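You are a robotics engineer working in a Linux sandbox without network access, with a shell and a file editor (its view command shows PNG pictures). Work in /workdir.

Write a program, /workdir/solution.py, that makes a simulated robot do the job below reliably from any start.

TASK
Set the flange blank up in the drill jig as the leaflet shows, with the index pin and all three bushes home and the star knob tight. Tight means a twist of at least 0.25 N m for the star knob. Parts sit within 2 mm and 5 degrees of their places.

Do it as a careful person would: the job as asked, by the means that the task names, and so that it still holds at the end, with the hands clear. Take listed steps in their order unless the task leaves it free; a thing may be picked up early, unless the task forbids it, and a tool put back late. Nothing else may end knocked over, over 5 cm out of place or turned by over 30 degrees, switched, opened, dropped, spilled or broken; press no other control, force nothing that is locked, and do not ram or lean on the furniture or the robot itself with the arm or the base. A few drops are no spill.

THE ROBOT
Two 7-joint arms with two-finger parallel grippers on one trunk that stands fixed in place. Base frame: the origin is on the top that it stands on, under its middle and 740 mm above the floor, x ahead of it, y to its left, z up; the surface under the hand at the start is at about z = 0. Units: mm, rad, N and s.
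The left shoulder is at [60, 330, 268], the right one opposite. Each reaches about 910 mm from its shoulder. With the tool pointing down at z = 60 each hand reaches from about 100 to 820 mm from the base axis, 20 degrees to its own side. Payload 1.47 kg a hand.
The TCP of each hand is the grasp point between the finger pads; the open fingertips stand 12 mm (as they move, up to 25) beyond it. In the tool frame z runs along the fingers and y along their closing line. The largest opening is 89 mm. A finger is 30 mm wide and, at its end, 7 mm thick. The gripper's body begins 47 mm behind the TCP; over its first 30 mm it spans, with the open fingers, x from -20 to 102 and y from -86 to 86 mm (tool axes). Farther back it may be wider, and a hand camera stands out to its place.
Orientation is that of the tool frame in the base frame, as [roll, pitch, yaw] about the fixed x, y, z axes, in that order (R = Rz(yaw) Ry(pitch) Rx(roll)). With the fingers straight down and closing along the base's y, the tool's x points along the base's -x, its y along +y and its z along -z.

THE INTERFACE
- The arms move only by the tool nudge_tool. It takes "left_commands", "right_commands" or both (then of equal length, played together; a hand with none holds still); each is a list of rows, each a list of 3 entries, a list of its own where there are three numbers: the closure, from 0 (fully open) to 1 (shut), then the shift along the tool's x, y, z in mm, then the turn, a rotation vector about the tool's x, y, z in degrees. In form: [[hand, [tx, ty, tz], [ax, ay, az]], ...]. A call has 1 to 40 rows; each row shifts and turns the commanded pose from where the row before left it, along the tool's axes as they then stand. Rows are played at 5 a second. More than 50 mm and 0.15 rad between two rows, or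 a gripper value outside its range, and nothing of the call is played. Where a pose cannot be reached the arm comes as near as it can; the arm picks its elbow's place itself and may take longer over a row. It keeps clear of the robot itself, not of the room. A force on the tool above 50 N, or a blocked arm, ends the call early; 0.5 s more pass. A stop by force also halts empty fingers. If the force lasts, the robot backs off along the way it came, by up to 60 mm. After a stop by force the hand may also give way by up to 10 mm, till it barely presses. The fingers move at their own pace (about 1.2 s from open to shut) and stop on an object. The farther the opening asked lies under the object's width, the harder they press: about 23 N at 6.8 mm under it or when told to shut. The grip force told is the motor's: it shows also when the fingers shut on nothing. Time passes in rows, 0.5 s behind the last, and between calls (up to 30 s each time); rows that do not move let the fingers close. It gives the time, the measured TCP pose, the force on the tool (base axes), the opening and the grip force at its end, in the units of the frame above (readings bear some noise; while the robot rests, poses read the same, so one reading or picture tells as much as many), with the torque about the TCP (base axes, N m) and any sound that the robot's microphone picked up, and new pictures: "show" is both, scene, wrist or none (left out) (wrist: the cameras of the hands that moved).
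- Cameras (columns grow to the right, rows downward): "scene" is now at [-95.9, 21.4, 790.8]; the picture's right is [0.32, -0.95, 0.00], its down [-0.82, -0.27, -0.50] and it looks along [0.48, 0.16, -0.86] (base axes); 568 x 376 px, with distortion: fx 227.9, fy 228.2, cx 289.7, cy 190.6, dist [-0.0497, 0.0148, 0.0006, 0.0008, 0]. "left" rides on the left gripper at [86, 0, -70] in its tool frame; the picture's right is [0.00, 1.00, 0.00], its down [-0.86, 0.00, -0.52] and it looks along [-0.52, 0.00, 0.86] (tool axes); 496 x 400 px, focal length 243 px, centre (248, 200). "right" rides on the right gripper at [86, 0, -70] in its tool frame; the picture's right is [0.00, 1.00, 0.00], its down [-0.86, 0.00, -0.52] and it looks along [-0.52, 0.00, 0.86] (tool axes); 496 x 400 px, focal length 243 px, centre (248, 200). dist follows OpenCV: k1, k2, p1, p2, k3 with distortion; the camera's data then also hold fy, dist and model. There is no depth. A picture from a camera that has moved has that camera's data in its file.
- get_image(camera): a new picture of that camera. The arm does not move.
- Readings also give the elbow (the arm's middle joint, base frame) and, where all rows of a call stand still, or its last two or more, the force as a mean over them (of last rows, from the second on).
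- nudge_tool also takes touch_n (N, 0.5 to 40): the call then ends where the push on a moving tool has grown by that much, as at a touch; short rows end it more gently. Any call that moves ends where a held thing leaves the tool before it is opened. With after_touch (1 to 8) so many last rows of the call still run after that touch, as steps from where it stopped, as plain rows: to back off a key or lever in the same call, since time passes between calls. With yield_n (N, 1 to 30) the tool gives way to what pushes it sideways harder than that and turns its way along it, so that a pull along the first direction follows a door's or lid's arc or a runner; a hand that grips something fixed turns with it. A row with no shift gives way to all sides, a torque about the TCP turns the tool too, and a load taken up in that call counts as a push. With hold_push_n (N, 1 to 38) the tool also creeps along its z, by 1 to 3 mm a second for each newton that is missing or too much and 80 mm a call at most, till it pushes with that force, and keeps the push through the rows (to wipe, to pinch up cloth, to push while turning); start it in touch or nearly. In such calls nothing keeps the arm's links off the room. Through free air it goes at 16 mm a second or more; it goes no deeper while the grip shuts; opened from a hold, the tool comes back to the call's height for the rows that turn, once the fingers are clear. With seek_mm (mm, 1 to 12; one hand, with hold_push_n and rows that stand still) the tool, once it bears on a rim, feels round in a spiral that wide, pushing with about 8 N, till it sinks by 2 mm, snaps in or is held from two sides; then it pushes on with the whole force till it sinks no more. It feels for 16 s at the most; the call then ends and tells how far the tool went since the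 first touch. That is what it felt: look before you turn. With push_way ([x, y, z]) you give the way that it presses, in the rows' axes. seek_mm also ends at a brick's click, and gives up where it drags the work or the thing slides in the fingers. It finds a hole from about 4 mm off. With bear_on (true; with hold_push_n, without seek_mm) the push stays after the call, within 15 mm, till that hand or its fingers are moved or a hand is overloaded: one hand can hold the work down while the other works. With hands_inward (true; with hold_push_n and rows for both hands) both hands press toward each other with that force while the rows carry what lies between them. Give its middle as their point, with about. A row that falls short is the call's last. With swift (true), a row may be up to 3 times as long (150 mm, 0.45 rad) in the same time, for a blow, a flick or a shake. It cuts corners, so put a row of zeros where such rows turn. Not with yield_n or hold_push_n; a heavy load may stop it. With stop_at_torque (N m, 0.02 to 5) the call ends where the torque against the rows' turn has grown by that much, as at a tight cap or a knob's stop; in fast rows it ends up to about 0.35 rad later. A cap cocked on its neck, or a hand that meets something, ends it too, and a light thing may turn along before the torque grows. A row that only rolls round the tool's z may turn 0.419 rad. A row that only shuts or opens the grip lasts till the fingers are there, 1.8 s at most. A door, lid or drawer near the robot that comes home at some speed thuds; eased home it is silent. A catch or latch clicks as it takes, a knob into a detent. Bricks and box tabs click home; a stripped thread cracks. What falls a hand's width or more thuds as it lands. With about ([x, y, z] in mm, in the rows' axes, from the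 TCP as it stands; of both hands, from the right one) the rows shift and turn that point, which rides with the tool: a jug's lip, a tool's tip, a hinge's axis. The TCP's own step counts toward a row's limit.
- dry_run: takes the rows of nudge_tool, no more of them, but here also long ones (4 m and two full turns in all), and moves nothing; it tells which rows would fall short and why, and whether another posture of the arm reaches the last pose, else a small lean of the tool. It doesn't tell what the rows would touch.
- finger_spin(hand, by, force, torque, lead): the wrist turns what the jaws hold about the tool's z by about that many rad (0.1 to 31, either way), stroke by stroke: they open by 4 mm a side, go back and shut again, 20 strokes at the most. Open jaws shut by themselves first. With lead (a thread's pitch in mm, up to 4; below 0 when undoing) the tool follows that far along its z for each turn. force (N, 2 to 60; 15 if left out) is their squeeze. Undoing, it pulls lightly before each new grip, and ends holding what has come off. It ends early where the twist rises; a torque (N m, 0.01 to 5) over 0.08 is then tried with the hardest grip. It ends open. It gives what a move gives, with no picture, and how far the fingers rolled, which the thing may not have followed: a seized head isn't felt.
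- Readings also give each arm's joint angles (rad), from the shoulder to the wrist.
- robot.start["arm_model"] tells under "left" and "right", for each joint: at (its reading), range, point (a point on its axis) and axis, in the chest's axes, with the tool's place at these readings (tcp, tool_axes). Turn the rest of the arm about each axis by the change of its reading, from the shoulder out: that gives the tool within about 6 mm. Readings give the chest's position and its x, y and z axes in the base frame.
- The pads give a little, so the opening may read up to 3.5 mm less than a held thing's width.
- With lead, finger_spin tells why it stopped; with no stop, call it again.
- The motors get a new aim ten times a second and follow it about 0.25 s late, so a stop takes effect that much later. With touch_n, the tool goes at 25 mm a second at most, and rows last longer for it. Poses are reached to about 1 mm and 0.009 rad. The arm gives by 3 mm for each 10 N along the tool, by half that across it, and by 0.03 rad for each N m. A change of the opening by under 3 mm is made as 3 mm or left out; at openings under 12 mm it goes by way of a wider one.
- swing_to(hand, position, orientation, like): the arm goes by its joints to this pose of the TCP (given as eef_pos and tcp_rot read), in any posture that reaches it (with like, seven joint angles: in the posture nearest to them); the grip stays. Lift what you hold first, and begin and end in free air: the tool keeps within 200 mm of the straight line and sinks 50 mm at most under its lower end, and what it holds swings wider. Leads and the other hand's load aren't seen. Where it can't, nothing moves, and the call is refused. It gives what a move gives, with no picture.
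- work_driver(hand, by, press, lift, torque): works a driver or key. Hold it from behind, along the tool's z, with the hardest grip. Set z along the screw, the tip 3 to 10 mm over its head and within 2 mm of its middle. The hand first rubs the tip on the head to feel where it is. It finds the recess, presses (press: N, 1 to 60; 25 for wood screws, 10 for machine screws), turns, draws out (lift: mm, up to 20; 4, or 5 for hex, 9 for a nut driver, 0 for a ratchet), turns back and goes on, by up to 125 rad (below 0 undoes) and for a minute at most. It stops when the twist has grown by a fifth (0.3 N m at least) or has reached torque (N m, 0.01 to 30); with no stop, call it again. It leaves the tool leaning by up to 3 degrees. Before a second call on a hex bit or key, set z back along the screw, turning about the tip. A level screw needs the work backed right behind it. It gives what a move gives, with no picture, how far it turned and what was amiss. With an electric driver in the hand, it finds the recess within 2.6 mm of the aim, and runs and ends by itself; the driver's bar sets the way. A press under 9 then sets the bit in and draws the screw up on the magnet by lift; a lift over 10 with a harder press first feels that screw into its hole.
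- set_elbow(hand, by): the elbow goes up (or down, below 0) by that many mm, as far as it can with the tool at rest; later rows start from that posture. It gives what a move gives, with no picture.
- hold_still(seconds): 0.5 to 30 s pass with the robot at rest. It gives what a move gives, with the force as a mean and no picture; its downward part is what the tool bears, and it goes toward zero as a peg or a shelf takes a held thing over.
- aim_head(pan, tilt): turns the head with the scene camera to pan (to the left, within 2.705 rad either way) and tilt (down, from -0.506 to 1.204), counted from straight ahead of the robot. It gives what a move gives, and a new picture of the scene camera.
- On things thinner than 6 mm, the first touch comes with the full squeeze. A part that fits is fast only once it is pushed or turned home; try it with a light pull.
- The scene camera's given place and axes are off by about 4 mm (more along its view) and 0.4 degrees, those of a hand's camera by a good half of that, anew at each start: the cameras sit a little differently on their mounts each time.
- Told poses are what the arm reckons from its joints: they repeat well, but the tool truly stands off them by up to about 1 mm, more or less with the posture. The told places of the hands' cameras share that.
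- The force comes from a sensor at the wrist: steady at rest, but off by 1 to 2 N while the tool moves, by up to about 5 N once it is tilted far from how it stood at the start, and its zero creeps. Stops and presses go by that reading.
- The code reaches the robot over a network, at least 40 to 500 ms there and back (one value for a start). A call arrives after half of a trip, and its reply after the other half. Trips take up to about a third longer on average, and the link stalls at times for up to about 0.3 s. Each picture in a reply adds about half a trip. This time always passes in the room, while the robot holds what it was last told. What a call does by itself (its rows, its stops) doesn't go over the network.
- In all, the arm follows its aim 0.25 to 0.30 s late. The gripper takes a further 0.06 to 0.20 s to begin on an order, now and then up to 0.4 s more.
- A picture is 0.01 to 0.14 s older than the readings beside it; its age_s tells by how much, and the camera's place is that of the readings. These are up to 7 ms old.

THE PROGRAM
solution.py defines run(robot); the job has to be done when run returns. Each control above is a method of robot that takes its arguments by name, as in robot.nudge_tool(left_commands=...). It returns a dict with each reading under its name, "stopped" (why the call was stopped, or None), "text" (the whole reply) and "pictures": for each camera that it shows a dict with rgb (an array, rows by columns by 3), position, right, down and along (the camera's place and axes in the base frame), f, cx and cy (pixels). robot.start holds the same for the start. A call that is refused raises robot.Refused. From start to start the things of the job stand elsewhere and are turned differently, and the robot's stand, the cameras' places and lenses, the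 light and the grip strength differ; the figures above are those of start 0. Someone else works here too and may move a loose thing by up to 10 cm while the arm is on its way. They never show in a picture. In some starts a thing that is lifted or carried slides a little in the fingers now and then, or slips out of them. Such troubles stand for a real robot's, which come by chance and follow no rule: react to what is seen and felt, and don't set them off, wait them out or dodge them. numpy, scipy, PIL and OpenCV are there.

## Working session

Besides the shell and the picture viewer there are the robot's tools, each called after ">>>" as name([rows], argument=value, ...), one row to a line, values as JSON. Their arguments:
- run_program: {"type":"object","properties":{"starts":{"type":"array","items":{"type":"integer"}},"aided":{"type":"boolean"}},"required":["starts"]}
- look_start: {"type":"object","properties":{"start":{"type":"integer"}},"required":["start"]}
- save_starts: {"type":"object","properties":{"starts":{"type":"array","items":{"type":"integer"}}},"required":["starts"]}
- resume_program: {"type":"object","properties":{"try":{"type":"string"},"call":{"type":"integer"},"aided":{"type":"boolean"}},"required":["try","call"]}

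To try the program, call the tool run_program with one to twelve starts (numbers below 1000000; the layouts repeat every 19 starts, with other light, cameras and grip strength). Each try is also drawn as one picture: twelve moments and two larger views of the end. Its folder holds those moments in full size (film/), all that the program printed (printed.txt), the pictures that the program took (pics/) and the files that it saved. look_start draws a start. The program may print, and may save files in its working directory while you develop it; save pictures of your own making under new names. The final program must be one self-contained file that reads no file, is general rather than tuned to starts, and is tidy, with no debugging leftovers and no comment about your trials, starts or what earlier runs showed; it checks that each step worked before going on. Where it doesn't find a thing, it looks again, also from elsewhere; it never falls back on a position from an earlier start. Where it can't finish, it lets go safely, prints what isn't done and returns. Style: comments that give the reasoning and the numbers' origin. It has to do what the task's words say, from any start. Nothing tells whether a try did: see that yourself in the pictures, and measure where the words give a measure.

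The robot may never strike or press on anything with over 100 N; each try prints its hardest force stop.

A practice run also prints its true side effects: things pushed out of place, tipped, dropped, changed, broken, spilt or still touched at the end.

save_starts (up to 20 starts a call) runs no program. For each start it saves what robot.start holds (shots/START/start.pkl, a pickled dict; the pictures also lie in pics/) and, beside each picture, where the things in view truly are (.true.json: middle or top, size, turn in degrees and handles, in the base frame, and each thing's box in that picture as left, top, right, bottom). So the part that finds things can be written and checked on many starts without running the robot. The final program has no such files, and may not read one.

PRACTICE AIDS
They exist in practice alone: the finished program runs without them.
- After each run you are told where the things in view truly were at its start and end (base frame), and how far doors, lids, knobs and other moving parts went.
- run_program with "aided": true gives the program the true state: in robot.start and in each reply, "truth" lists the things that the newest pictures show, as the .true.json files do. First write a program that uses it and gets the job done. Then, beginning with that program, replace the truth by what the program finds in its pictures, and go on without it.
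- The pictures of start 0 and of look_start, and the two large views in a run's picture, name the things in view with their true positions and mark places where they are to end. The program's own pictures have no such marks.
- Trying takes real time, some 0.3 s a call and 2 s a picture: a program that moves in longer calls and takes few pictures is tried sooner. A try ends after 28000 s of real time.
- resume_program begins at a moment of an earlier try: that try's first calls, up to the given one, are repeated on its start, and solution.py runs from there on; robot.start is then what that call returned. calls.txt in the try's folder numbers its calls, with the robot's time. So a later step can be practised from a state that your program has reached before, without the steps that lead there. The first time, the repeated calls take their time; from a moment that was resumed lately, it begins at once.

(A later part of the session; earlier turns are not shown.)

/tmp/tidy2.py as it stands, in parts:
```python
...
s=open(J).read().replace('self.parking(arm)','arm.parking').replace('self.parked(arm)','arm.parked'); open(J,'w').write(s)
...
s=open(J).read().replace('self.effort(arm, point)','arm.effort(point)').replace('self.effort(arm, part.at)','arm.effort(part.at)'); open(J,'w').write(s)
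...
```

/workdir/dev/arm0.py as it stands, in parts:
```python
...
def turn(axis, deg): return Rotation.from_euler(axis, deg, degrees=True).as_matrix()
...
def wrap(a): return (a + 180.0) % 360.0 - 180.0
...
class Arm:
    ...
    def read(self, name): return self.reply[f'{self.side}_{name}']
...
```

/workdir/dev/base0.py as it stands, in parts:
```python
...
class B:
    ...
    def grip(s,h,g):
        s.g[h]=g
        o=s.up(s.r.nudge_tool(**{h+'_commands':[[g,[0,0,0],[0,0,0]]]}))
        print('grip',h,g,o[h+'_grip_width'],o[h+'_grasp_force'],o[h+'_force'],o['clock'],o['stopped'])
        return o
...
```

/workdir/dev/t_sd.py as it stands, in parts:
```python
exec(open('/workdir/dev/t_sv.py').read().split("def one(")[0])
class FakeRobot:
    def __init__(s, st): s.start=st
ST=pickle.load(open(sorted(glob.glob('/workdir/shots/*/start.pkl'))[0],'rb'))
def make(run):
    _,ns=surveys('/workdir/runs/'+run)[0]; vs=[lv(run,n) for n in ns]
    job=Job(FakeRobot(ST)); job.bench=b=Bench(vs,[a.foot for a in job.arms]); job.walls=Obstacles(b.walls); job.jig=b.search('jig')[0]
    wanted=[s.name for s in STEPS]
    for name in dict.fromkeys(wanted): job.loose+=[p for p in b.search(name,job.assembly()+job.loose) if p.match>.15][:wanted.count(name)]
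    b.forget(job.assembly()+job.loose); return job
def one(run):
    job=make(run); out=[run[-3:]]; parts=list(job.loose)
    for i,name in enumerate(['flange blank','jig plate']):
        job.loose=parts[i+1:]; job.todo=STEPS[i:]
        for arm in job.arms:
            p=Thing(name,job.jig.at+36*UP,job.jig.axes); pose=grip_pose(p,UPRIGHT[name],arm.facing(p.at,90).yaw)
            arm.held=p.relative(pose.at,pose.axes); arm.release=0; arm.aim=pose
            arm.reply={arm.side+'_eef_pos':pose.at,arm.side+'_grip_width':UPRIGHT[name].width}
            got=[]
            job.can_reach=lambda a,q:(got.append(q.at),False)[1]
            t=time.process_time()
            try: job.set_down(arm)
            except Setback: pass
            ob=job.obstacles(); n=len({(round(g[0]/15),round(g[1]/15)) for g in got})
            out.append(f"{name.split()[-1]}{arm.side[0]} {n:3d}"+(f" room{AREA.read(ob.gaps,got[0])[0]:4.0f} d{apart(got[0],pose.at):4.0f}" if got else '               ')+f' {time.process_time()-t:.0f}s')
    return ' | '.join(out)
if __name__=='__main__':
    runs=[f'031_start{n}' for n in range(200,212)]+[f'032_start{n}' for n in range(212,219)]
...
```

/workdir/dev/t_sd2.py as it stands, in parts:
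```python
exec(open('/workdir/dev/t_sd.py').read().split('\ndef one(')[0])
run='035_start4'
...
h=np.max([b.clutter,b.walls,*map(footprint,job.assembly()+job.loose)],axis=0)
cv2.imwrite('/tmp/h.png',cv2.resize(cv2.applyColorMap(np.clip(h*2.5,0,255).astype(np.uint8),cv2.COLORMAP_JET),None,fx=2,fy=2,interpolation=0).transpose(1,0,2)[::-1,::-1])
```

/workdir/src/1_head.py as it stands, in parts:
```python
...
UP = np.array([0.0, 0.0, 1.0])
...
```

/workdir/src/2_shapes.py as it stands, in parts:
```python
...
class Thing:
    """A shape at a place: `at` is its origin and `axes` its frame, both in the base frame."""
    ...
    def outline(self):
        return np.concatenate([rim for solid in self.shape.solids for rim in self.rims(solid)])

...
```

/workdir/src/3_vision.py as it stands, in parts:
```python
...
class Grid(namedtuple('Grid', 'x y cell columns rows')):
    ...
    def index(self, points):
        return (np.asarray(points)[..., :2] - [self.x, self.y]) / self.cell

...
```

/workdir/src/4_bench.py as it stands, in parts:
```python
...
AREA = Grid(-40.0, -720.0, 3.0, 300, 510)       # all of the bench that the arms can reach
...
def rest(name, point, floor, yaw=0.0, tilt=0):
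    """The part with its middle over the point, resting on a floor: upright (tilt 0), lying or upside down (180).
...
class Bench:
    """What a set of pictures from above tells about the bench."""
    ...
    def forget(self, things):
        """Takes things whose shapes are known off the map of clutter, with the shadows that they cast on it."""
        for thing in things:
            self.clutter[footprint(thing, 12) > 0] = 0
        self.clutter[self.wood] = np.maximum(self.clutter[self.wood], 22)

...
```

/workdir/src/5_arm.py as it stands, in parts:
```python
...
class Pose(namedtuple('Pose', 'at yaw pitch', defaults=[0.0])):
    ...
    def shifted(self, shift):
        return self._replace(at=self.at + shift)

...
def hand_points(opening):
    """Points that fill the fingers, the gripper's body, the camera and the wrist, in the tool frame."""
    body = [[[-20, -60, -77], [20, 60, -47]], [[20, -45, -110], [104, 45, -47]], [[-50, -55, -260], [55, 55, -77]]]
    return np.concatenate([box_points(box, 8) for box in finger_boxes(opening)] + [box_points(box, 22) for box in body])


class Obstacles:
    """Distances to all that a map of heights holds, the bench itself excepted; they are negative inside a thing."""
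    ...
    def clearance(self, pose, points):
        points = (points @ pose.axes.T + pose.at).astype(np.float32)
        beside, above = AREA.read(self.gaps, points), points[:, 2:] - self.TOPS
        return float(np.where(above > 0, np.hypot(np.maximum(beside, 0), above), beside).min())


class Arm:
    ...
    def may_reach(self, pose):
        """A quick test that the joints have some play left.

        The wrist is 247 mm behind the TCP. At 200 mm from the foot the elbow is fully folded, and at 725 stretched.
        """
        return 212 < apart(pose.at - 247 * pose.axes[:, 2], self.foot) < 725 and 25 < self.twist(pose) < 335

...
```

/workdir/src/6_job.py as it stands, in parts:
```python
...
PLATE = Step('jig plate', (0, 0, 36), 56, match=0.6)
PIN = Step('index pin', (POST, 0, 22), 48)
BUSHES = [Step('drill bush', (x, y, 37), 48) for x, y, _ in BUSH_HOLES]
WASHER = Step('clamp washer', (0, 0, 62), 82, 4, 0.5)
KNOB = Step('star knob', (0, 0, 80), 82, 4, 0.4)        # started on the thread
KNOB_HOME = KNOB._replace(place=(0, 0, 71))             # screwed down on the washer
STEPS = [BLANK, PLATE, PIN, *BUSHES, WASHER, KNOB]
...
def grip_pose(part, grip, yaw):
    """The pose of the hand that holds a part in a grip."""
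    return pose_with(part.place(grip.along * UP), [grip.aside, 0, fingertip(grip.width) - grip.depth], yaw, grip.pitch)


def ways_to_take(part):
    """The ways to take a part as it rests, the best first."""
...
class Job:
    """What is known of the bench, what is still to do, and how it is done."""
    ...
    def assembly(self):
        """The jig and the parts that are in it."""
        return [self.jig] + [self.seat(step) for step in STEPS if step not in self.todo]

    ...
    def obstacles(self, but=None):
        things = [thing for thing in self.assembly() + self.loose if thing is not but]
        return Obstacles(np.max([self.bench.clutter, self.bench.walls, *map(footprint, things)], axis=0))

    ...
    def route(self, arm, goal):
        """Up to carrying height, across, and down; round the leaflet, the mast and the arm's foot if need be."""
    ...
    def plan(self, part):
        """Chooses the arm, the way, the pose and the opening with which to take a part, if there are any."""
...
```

```bash
cd /workdir && cat > dev/t_plan.py <<'EOF'
exec(open('/workdir/dev/t_sd.py').read().split('\ndef one(')[0])
run='044_start303'
vs=[lv(run,n) for n in range(1,9)]
job=Job(FakeRobot(ST)); job.bench=b=Bench(vs,[a.foot for a in job.arms]); job.walls=Obstacles(b.walls)
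job.jig=Thing('jig',[340,100,0],turn('z',-90)); job.todo=STEPS[5:]
bush=rest('drill bush',np.array([509,-84,0.]),0,-30,82)
job.loose=[bush,rest('clamp washer',np.array([440,151,0.]),0),rest('star knob',np.array([201,-260,0.]),0)]
b.forget(job.assembly()+job.loose); ob=job.obstacles(but=bush)
for way in ways_to_take(bush):
    out=[]
    for yaw in way.yaws:
        p=grip_pose(bush,way.grip,yaw); pts=hand_points(way.grip.width+12)
        out.append(f"y{wrap(yaw):.0f} L{int(job.arms[0].may_reach(p))} R{int(job.arms[1].may_reach(p))} c{ob.clearance(p,pts):.0f}/{ob.clearance(p.shifted(25*UP),pts):.0f}")
    print(f'w{way.grip.width:.0f} p{way.grip.pitch:.0f} a{way.grip.aside}',' | '.join(out[:4]))
h=np.max([b.clutter,b.walls,*map(footprint,job.assembly()+job.loose)],axis=0)
im=cv2.applyColorMap(np.clip(h*2.5,0,255).astype(np.uint8),cv2.COLORMAP_JET)
R=turn('z',-2)
for u in np.linspace(-210,210,60):
    c=np.rint(AREA.index(R@[-96.5,u,0]+[628,103,0])).astype(int); im[c[1],c[0]]=255
im=im[150:330,110:260]
cv2.imwrite('/tmp/h.png',cv2.resize(im,None,fx=5,fy=5,interpolation=0).transpose(1,0,2)[::-1,::-1])
EOF
python3 dev/t_plan.py
```

```text
w20 p-56 a-9 y-30 L0 R1 c-49/-46
w20 p0 a0 y-30 L0 R1 c-34/-23 | y150 L1 R1 c-40/-32
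w23 p0 a0 y60 L1 R1 c-32/-20 | y-120 L1 R1 c-52/-46
w20 p20 a9 y-30 L0 R1 c-20/-11 | y150 L1 R1 c-40/-34
w23 p20 a9 y60 L1 R1 c-17/-14 | y-120 L1 R1 c-66/-57
w20 p-20 a-9 y-30 L0 R1 c-37/-34 | y150 L1 R1 c-29/-29
w23 p-20 a-9 y60 L1 R1 c-43/-32 | y-120 L1 R1 c-31/-26
w20 p0 a9 y-30 L0 R1 c-40/-32 | y150 L1 R1 c-36/-32
w23 p0 a9 y60 L1 R1 c-37/-26 | y-120 L1 R1 c-49/-43
w20 p0 a-9 y-30 L0 R1 c-29/-16 | y150 L1 R1 c-37/-34
w23 p0 a-9 y60 L1 R1 c-29/-17 | y-120 L1 R1 c-57/-52
w20 p30 a9 y-30 L0 R1 c-17/-11 | y150 L0 R1 c-43/-37
w23 p30 a9 y60 L1 R1 c-32/-9 | y-120 L1 R1 c-72/-69
w20 p-35 a-9 y-30 L0 R1 c-46/-43 | y150 L1 R1 c-23/-11
w23 p-35 a-9 y60 L1 R1 c-60/-54 | y-120 L1 R1 c-14/-9
```

View /tmp/h.png

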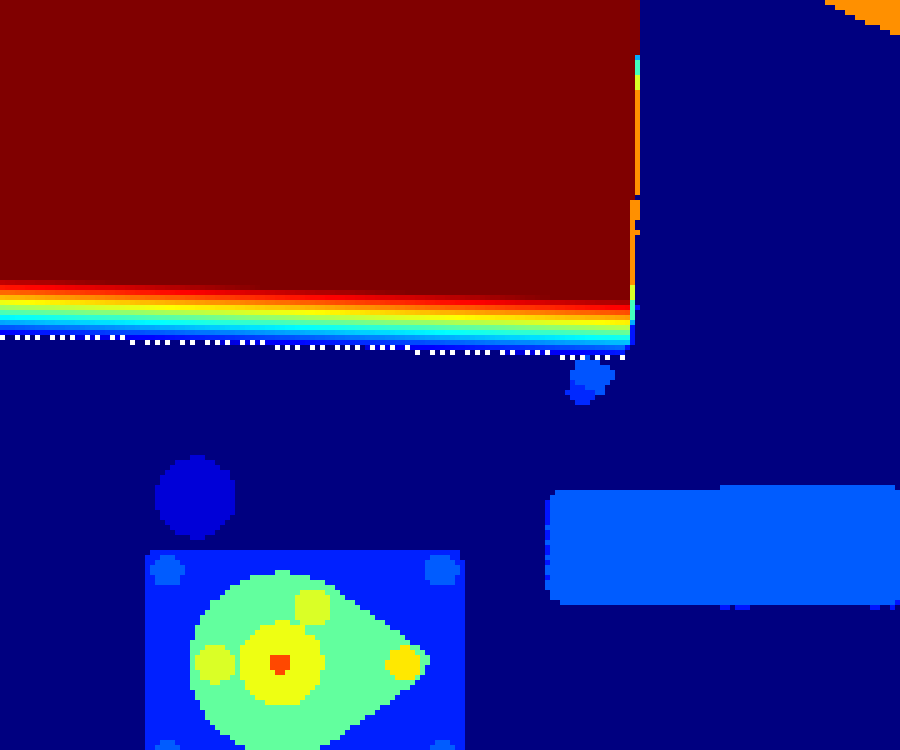

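```bash
cd /workdir && cat > dev/t_cover.py <<'EOF'
exec(open('/workdir/dev/t_sd.py').read().split('\ndef one(')[0])
from collections import defaultdict
KINDS=[('drill bush',82),('index pin',86),('star knob',58),('star knob',90),('drill bush',180),('drill bush',0),('star knob',180),('clamp washer',0),('flange blank',0),('jig plate',0)]
def one(run):
    job=make(run); rng=np.random.default_rng(int(run[-3:])); res=[]; parts=list(job.loose); b=job.bench
    job.make_room=lambda a:None
    def can(arm,pose):
        try: job.route(arm,pose); return True
        except Setback: return False
    job.can_reach=can
    for a in job.arms: a.aim=a.parking
    for name,tilt in KINDS:
        k=[s.name for s in STEPS].index(name); job.todo=STEPS[k:]
        others=[p for p in parts if p.name!=name and p.name in [s.name for s in job.todo]]
        job.loose=others; ob=job.obstacles()
        jigmap=Obstacles(np.max([*map(footprint,job.assembly())],axis=0)); leaf=Obstacles(b.leaflet); wood=Obstacles(b.wood*22.); rest_=Obstacles(np.max([0*b.leaflet,*map(footprint,others)],axis=0))
        n=defaultdict(int)
        for _ in range(30000):
            spot=np.array([rng.uniform(90,600),rng.uniform(-400,520),0])
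            if AREA.read(ob.gaps,spot)[0]>75 or AREA.read(ob.gaps,spot)[0]<2: continue
            p=rest(name,spot,0,rng.uniform(0,360),tilt); pts=p.outline()
            g=lambda m:AREA.read(m.gaps,pts)[:,0].min()
            if not -3.1<=g(ob)<=3.1: continue
            kind=next((k for k,m in (('leaf',leaf),('jig',jigmap),('wood',wood),('part',rest_)) if g(m)<=3.1),'robot')
            if kind in('jig','part') and g(ob)<0: continue
            if n[kind]>=3: continue
            n[kind]+=1; job.loose=others+[p]; t=time.process_time(); pl=job.plan(p)
            res.append((f'{name.split()[-1]}{tilt}',kind,pl is not None,time.process_time()-t,run,np.round(spot[:2]),round(p.lean)))
            if sum(n.values())>=15: break
    return res
if __name__=='__main__':
    runs=[f'040_start{n}' for n in range(236,236+int(sys.argv[1]))]
    R=sum(Pool(2).map(one,runs,1),[]); pickle.dump(R,open('/tmp/cover.pkl','wb'))
    for k in dict.fromkeys(r[0] for r in R):
        print(f'{k:10s}',' '.join(f"{w} {sum(r[2] for r in R if r[:2]==(k,w)):2d}/{sum(1 for r in R if r[:2]==(k,w)):2d}" for w in('leaf','jig','wood','part','robot')),f'cpu max {max(r[3] for r in R if r[0]==k):.1f}')
EOF
time python3 dev/t_cover.py 8
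```

```text
bush82     leaf  3/24 jig 23/24 wood 19/24 part 24/24 robot  9/24 cpu max 0.1
pin86      leaf  9/24 jig 24/24 wood 22/24 part 24/24 robot 13/24 cpu max 0.1
knob58     leaf  9/24 jig 24/24 wood 24/24 part  0/ 0 robot 18/24 cpu max 0.1
knob90     leaf  6/24 jig 24/24 wood 24/24 part  0/ 0 robot 16/24 cpu max 0.1
bush180    leaf 23/24 jig 24/24 wood 24/24 part 24/24 robot 23/24 cpu max 0.5
bush0      leaf 22/24 jig 24/24 wood 24/24 part 23/24 robot 24/24 cpu max 0.5
knob180    leaf 22/24 jig 24/24 wood 24/24 part  0/ 0 robot 24/24 cpu max 0.1
washer0    leaf 24/24 jig 24/24 wood 24/24 part 24/24 robot 21/24 cpu max 0.3
blank0     leaf 24/24 jig 24/24 wood 24/24 part 24/24 robot 24/24 cpu max 0.2
plate0     leaf 24/24 jig 24/24 wood 24/24 part 24/24 robot 24/24 cpu max 0.1
real	2m3.202s
user	3m58.317s
sys	0m1.241s
```

```bash
cd /workdir; ls; wc -l src/*.py; cat dev/build.sh; cat src/1_head.py src/2_shapes.py
```

```text
__pycache__
dev
log.txt
pics
runs
shots
solution.py
src
start0
   49 src/1_head.py
  219 src/2_shapes.py
  269 src/3_vision.py
  210 src/4_bench.py
  241 src/5_arm.py
  613 src/6_job.py
 1601 total
#!/bin/bash
# build.sh [extra files]: concatenates the sources into solution.py
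cd /workdir && cat src/[0-9]*.py "$@" > solution.py && python3 -m py_compile solution.py && wc -l solution.py
"""Sets the flange blank up in the drill jig, in the leaflet's order: blank, jig plate, index pin, three bushes,
clamp washer, star knob.

Only the hand cameras are used. They survey the bench, calibrate themselves on the empty jig, and then follow each
part: on the bench, in the fingers and in its seat. Lengths are in mm, angles in degrees, forces in N.
"""
import functools
import itertools
import math
from collections import Counter, namedtuple

import cv2
import numpy as np
from scipy.ndimage import map_coordinates
from scipy.optimize import least_squares
from scipy.spatial.transform import Rotation

UP = np.array([0.0, 0.0, 1.0])


class Setback(Exception):
    """A step did not work; it may be tried again."""


class Slipped(Setback):
    """The part has left the fingers."""


def turn(axis, angle):
    return Rotation.from_euler(axis, angle, degrees=True).as_matrix()


def wrap(angle, period=360.0):
    return (angle + period / 2) % period - period / 2


def heading(vector):
    return math.degrees(math.atan2(vector[1], vector[0]))


def apart(a, b):
    """Distance between two points as seen from above."""
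    return math.hypot(a[0] - b[0], a[1] - b[1])


def at_height(point, z):
    return np.array([point[0], point[1], z], float)


# ---------------------------------------------------------------------------------------------------------------------
# The things. All sizes were measured on the parts. A part's frame has its origin in the middle of its foot and z along
# its axis; x points to the plate's tail, to the jig's post and to a lobe of the knob.

# Colour classes, sampled from pictures of the things: mean and spread of (log brightness, greenness, warmth), once a
# picture is scaled to the bench's green. The lid is that of the tin of paste, which must not pass for bench.
COLOURS = {'bench': ((-0.15, 0.165, -0.01), (0.35, 0.035, 0.05)), 'steel': ((0.30, 0.00, 0.00), (0.33, 0.045, 0.05)),
           'slate': ((-0.27, 0.02, -0.13), (0.20, 0.030, 0.04)), 'black': ((-1.10, 0.00, 0.00), (0.42, 0.070, 0.08)),
           'blue': ((-0.25, -0.08, -0.90), (0.50, 0.080, 0.20)), 'red': ((-0.35, -0.46, 1.05), (0.50, 0.130, 0.30)),
           'brass': ((0.00, 0.11, 0.90), (0.45, 0.060, 0.13)), 'wood': ((0.00, 0.05, 0.60), (0.35, 0.045, 0.12)),
           'lid': ((-0.30, 0.33, -0.05), (0.35, 0.050, 0.08))}
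PAPER = len(COLOURS)                        # a further label, which colour alone does not give
BENCH_RGB = np.array([0.83, 1.0, 0.84])     # the bench's colour under light that makes steel neutral

# Weights of red, green and blue whose sum is larger inside an edge than outside it.
BRIGHT, DARK = (0.33, 0.33, 0.33), (-0.33, -0.33, -0.33)
BLUISH, NOT_BLUE, DARK_BLUE = (-0.6, -0.3, 0.9), (0.6, 0.3, -0.9), (0.0, -0.4, -0.6)
REDDISH, BRASSY, NOT_GREEN = (0.9, -0.6, -0.3), (1.0, 0.0, -0.7), (0.6, -1.0, 0.4)
FAR, NEAR, ALL = -1, 1, 0       # the side of an outline, seen from the camera, on which it shows as a clean edge

Solid = namedtuple('Solid', 'discs foot top colour')    # the convex hull of discs (x, y, radius) between two heights
Edge = namedtuple('Edge', 'points outward weights side')


class Shape(namedtuple('Shape', 'solids holes edges')):
    """Holes are (radius, height of the mouth, +1 if it faces up or -1, 'hole' if it looks dark or 'mirror').

    Edges lie a few tenths of a millimetre inside the solids, since the parts are chamfered.
    """

    @property
    def body(self):
        """The widest solid."""
        return max(self.solids, key=lambda solid: max(math.hypot(x, y) + radius for x, y, radius in solid.discs))

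    @property
    def height(self):
        return max(solid.top for solid in self.solids)


POST = 74.0                                             # from the stud to the index pin
BUSH_HOLES = [turn('z', angle) @ [39.0, 0, 0] for angle in (180, 60, -60)]
CIRCLE = np.array([turn('z', angle)[:, 0] for angle in range(0, 360, 15)])


def rod(radius, foot, top, colour, x=0.0, y=0.0):
    return Solid([(x, y, radius)], foot, top, colour)


def ring(radius, z, weights, side=ALL, x=0.0, y=0.0, arc=(0, 360), lobes=0.0):
    """A round edge, with a point about every 2 mm; with lobes, the six-lobed outline of the knob."""
    count = int(np.clip(radius * math.radians(arc[1] - arc[0]) / 2, 24, 72))
    angle = np.radians(np.linspace(*arc, count, endpoint=False))
    reach = radius + lobes * np.cos(6 * angle)
    facing = angle + np.arctan(6 * lobes * np.sin(6 * angle) / reach)
    return Edge(np.c_[x + reach * np.cos(angle), y + reach * np.sin(angle), np.full(count, z)],
                np.c_[np.cos(facing), np.sin(facing), np.zeros(count)], weights, side)


def straight(start, end, z, weights, side):
    """A straight edge with the outside on its right."""
    points = np.linspace([*start, z], [*end, z], 20)
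    outward = np.cross(points[-1] - points[0], UP)
    return Edge(points, np.tile(outward / np.linalg.norm(outward), (20, 1)), weights, side)


def plate_outline(z, side):
    flank = math.degrees(math.acos((54 - 13) / POST))   # where the straight flanks leave the disc and the tail
    cos, sin = math.cos(math.radians(flank)), math.sin(math.radians(flank))
    return [ring(53.8, z, BLUISH, side, arc=(flank, 360 - flank)),
            ring(12.8, z, BLUISH, side, x=POST, arc=(-flank, flank)),
            straight((POST + 12.8 * cos, 12.8 * sin), (53.8 * cos, 53.8 * sin), z, BLUISH, side),
            straight((53.8 * cos, -53.8 * sin), (POST + 12.8 * cos, -12.8 * sin), z, BLUISH, side)]


# A hole in the plate shows its dark wall on the far side, and what lies under the plate on the near side.
PLATE_HOLES = [(7.2, 11.8, x, y) for x, y, _ in BUSH_HOLES] + [(5.2, 11.8, POST, 0), (18.1, 25.8, 0, 0)]
PLATE_TOP = plate_outline(11.6, FAR) + [ring(radius, z, weights, side, x, y) for radius, z, x, y in PLATE_HOLES
                                        for weights, side in ((DARK_BLUE, FAR), (NOT_BLUE, NEAR))]
BASE_CORNERS = np.array([(-80, -68), (108.5, -68), (108.5, 68), (-80, 68)])
BOLTS = BASE_CORNERS - 12 * np.sign(BASE_CORNERS)
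SHAPES = {
    # The jig: base, table, post for the pin, spigot, stud and four bolts.
    'jig': Shape([Solid([(x, y, 8) for x, y in BASE_CORNERS - 8 * np.sign(BASE_CORNERS)], 0, 16, 'slate'),
                  rod(32, 16, 26, 'steel'), rod(12, 16, 35.5, 'steel', x=POST), rod(12, 26, 46, 'steel'),
                  rod(5, 46, 82, 'steel'), *[rod(8.5, 16, 22, 'steel', x, y) for x, y in BOLTS]], [],
                 [ring(31.8, 25.5, BRIGHT), ring(11.8, 35.2, BRIGHT, x=POST), ring(5.3, 35.2, DARK, x=POST)]
                 + [straight(0.9 * a + 0.1 * b, 0.1 * a + 0.9 * b, 15, NOT_GREEN, FAR)
                    for a, b in zip(BASE_CORNERS, np.roll(BASE_CORNERS, -1, axis=0))]),
    'flange blank': Shape([rod(50, 0, 10, 'steel'), rod(18, 10, 30, 'steel')], [(12, 30, 1, 'mirror')],
                          [ring(49.6, 10, BRIGHT), ring(12.0, 29.7, DARK)]),
    'jig plate': Shape([Solid([(0, 0, 54), (40, 0, 31.5), (POST, 0, 13)], 0, 12, 'blue'), rod(24, 12, 26, 'blue')],
                       [(18, 26, 1, 'mirror')], PLATE_TOP + plate_outline(1.2, NEAR)),
    'index pin': Shape([rod(5, 0, 26, 'steel'), rod(9, 26, 44, 'red')], [],
                       [ring(8.4, 43.7, REDDISH, FAR), ring(8.4, 26.3, REDDISH, NEAR)]),
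    'drill bush': Shape([rod(7, 0, 11, 'steel'), rod(10, 11, 23, 'steel')],
                        [(3.5, 23, 1, 'hole'), (3.2, 0, -1, 'hole')], [ring(9.7, 22.8, BRIGHT)]),
    'clamp washer': Shape([rod(23, 0, 9, 'brass')], [(5.5, 9, 1, 'mirror')],
                          [ring(22.7, 8.7, BRASSY), ring(5.4, 8.7, DARK)]),
    'star knob': Shape([rod(11, 0, 14, 'black'), Solid([(*turn('z', 60 * i)[:2, 0] * 14.5, 6) for i in range(6)],
                                                       14, 28, 'black')], [],
                       [ring(19.2, 27.6, DARK, FAR, lobes=1.9), ring(20.1, 14.4, DARK, NEAR, lobes=1.7)]),
}
# The yaws to be told apart in the things that are not round.
YAWS = {'jig': range(0, 360, 6), 'jig plate': range(0, 360, 10), 'star knob': range(0, 60, 10)}


class Thing:
    """A shape at a place: `at` is its origin and `axes` its frame, both in the base frame."""

    def __init__(self, name, at, axes=None, edges=None):
        self.name, self.shape = name, SHAPES[name]
        self.edges = edges or self.shape.edges      # those by which it is to be measured
        self.at = np.array(at, float)
        self.axes = np.eye(3) if axes is None else axes
        self.match = 0.0        # how well the pictures agreed with it, 1 at best

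    @property
    def yaw(self):
        return heading(self.axes[:, 0])

    @property
    def tilt(self):
        return math.degrees(math.acos(np.clip(self.axes[2, 2], -1, 1)))

    @property
    def lean(self):
        """The heading towards which it is tilted."""
        return heading(self.axes[:, 2])

    @property
    def lies(self):
        return 45 < self.tilt < 135

    @property
    def middle(self):
        return self.place([0, 0, self.shape.height / 2])

    @property
    def size(self):
        """How far it reaches from its middle."""
        return np.linalg.norm(self.outline() - self.middle, axis=1).max()

    @property
    def floor(self):
        return self.outline()[:, 2].min()

    @property
    def top(self):
        return self.outline()[:, 2].max()

    @property
    def spins(self):
        """The axes about which a turn would show."""
        return [self.axes[:, 2]] if self.name in YAWS else []

    def place(self, points):
        return np.asarray(points, float) @ self.axes.T + self.at

    def moved(self, shift, spin=(0, 0, 0)):
        """A copy, shifted and turned about its origin by a rotation vector."""
        axes = Rotation.from_rotvec(spin, degrees=True).as_matrix() @ self.axes
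        return Thing(self.name, self.at + shift, axes, self.edges)

    def carried(self, at, axes):
        """From the frame of a tool to the base frame."""
        return Thing(self.name, at + axes @ self.at, axes @ self.axes)

    def relative(self, at, axes):
        """From the base frame to the frame of a tool."""
        return Thing(self.name, (self.at - at) @ axes, axes.T @ self.axes)

    def rims(self, solid):
        """Points round a solid's foot and round its top."""
        flat = np.concatenate([CIRCLE * radius + [x, y, 0] for x, y, radius in solid.discs])
        return self.place(flat + solid.foot * UP), self.place(flat + solid.top * UP)

    def outline(self):
        return np.concatenate([rim for solid in self.shape.solids for rim in self.rims(solid)])

    def hides(self, points, eye, own):
        """Which points does this upright thing hide from the eye? They may be its `own`, which lie on its walls.

        The margins of 1 to 2 mm allow for the error in its place.
        """
        start = (points - self.at) @ self.axes
        ray = (eye - self.at) @ self.axes - start
        hidden = np.zeros(len(points), bool)
        for solid in self.shape.solids:
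            enter = np.maximum(solid.foot - start[:, 2], 1.0) / ray[:, 2]
            leave = (solid.top - start[:, 2]) / ray[:, 2]
            for x, y, radius in solid.discs:
                offset = start[:, :2] - [x, y]
                nearest = np.clip(-(offset * ray[:, :2]).sum(1) / ((ray[:, :2] ** 2).sum(1) + 1e-9), enter, leave)
                gap = np.linalg.norm(offset + nearest[:, None] * ray[:, :2], axis=1)
                on_wall = (start[:, 2] > solid.foot - 0.5) & (np.linalg.norm(offset, axis=1) < radius + 2)
                hidden |= (solid.top > start[:, 2] + 1.5) & (gap < radius + 1.5) & ~(on_wall & own)
        return hidden


def fingertip(opening):
    """How far the fingertips stand beyond the TCP: they swing on 55 mm links, from 12 mm when open to 25 mm."""
    return math.sqrt(55 ** 2 - (opening / 2 - 9) ** 2) - 30.04


def finger_boxes(opening):
    """Tip, pad and linkage of both fingers, each as two opposite corners in the tool frame."""
    y, z = opening / 2, fingertip(opening)
    boxes = np.array([[[-15, y, z - 20], [15, y + 7, z]], [[-15, y, z - 45], [15, y + 13, z - 20]],
                      [[-20, y, -50], [20, y + 42, z - 40]]])
    return np.concatenate([boxes, boxes * [1, -1, 1]])


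def box_points(box, spacing):
    """A lattice of points that fills a box."""
    ranges = [np.linspace(low, high, math.ceil(abs(high - low) / spacing) + 1) for low, high in zip(*box)]
    return np.stack(np.meshgrid(*ranges), -1).reshape(-1, 3)
```

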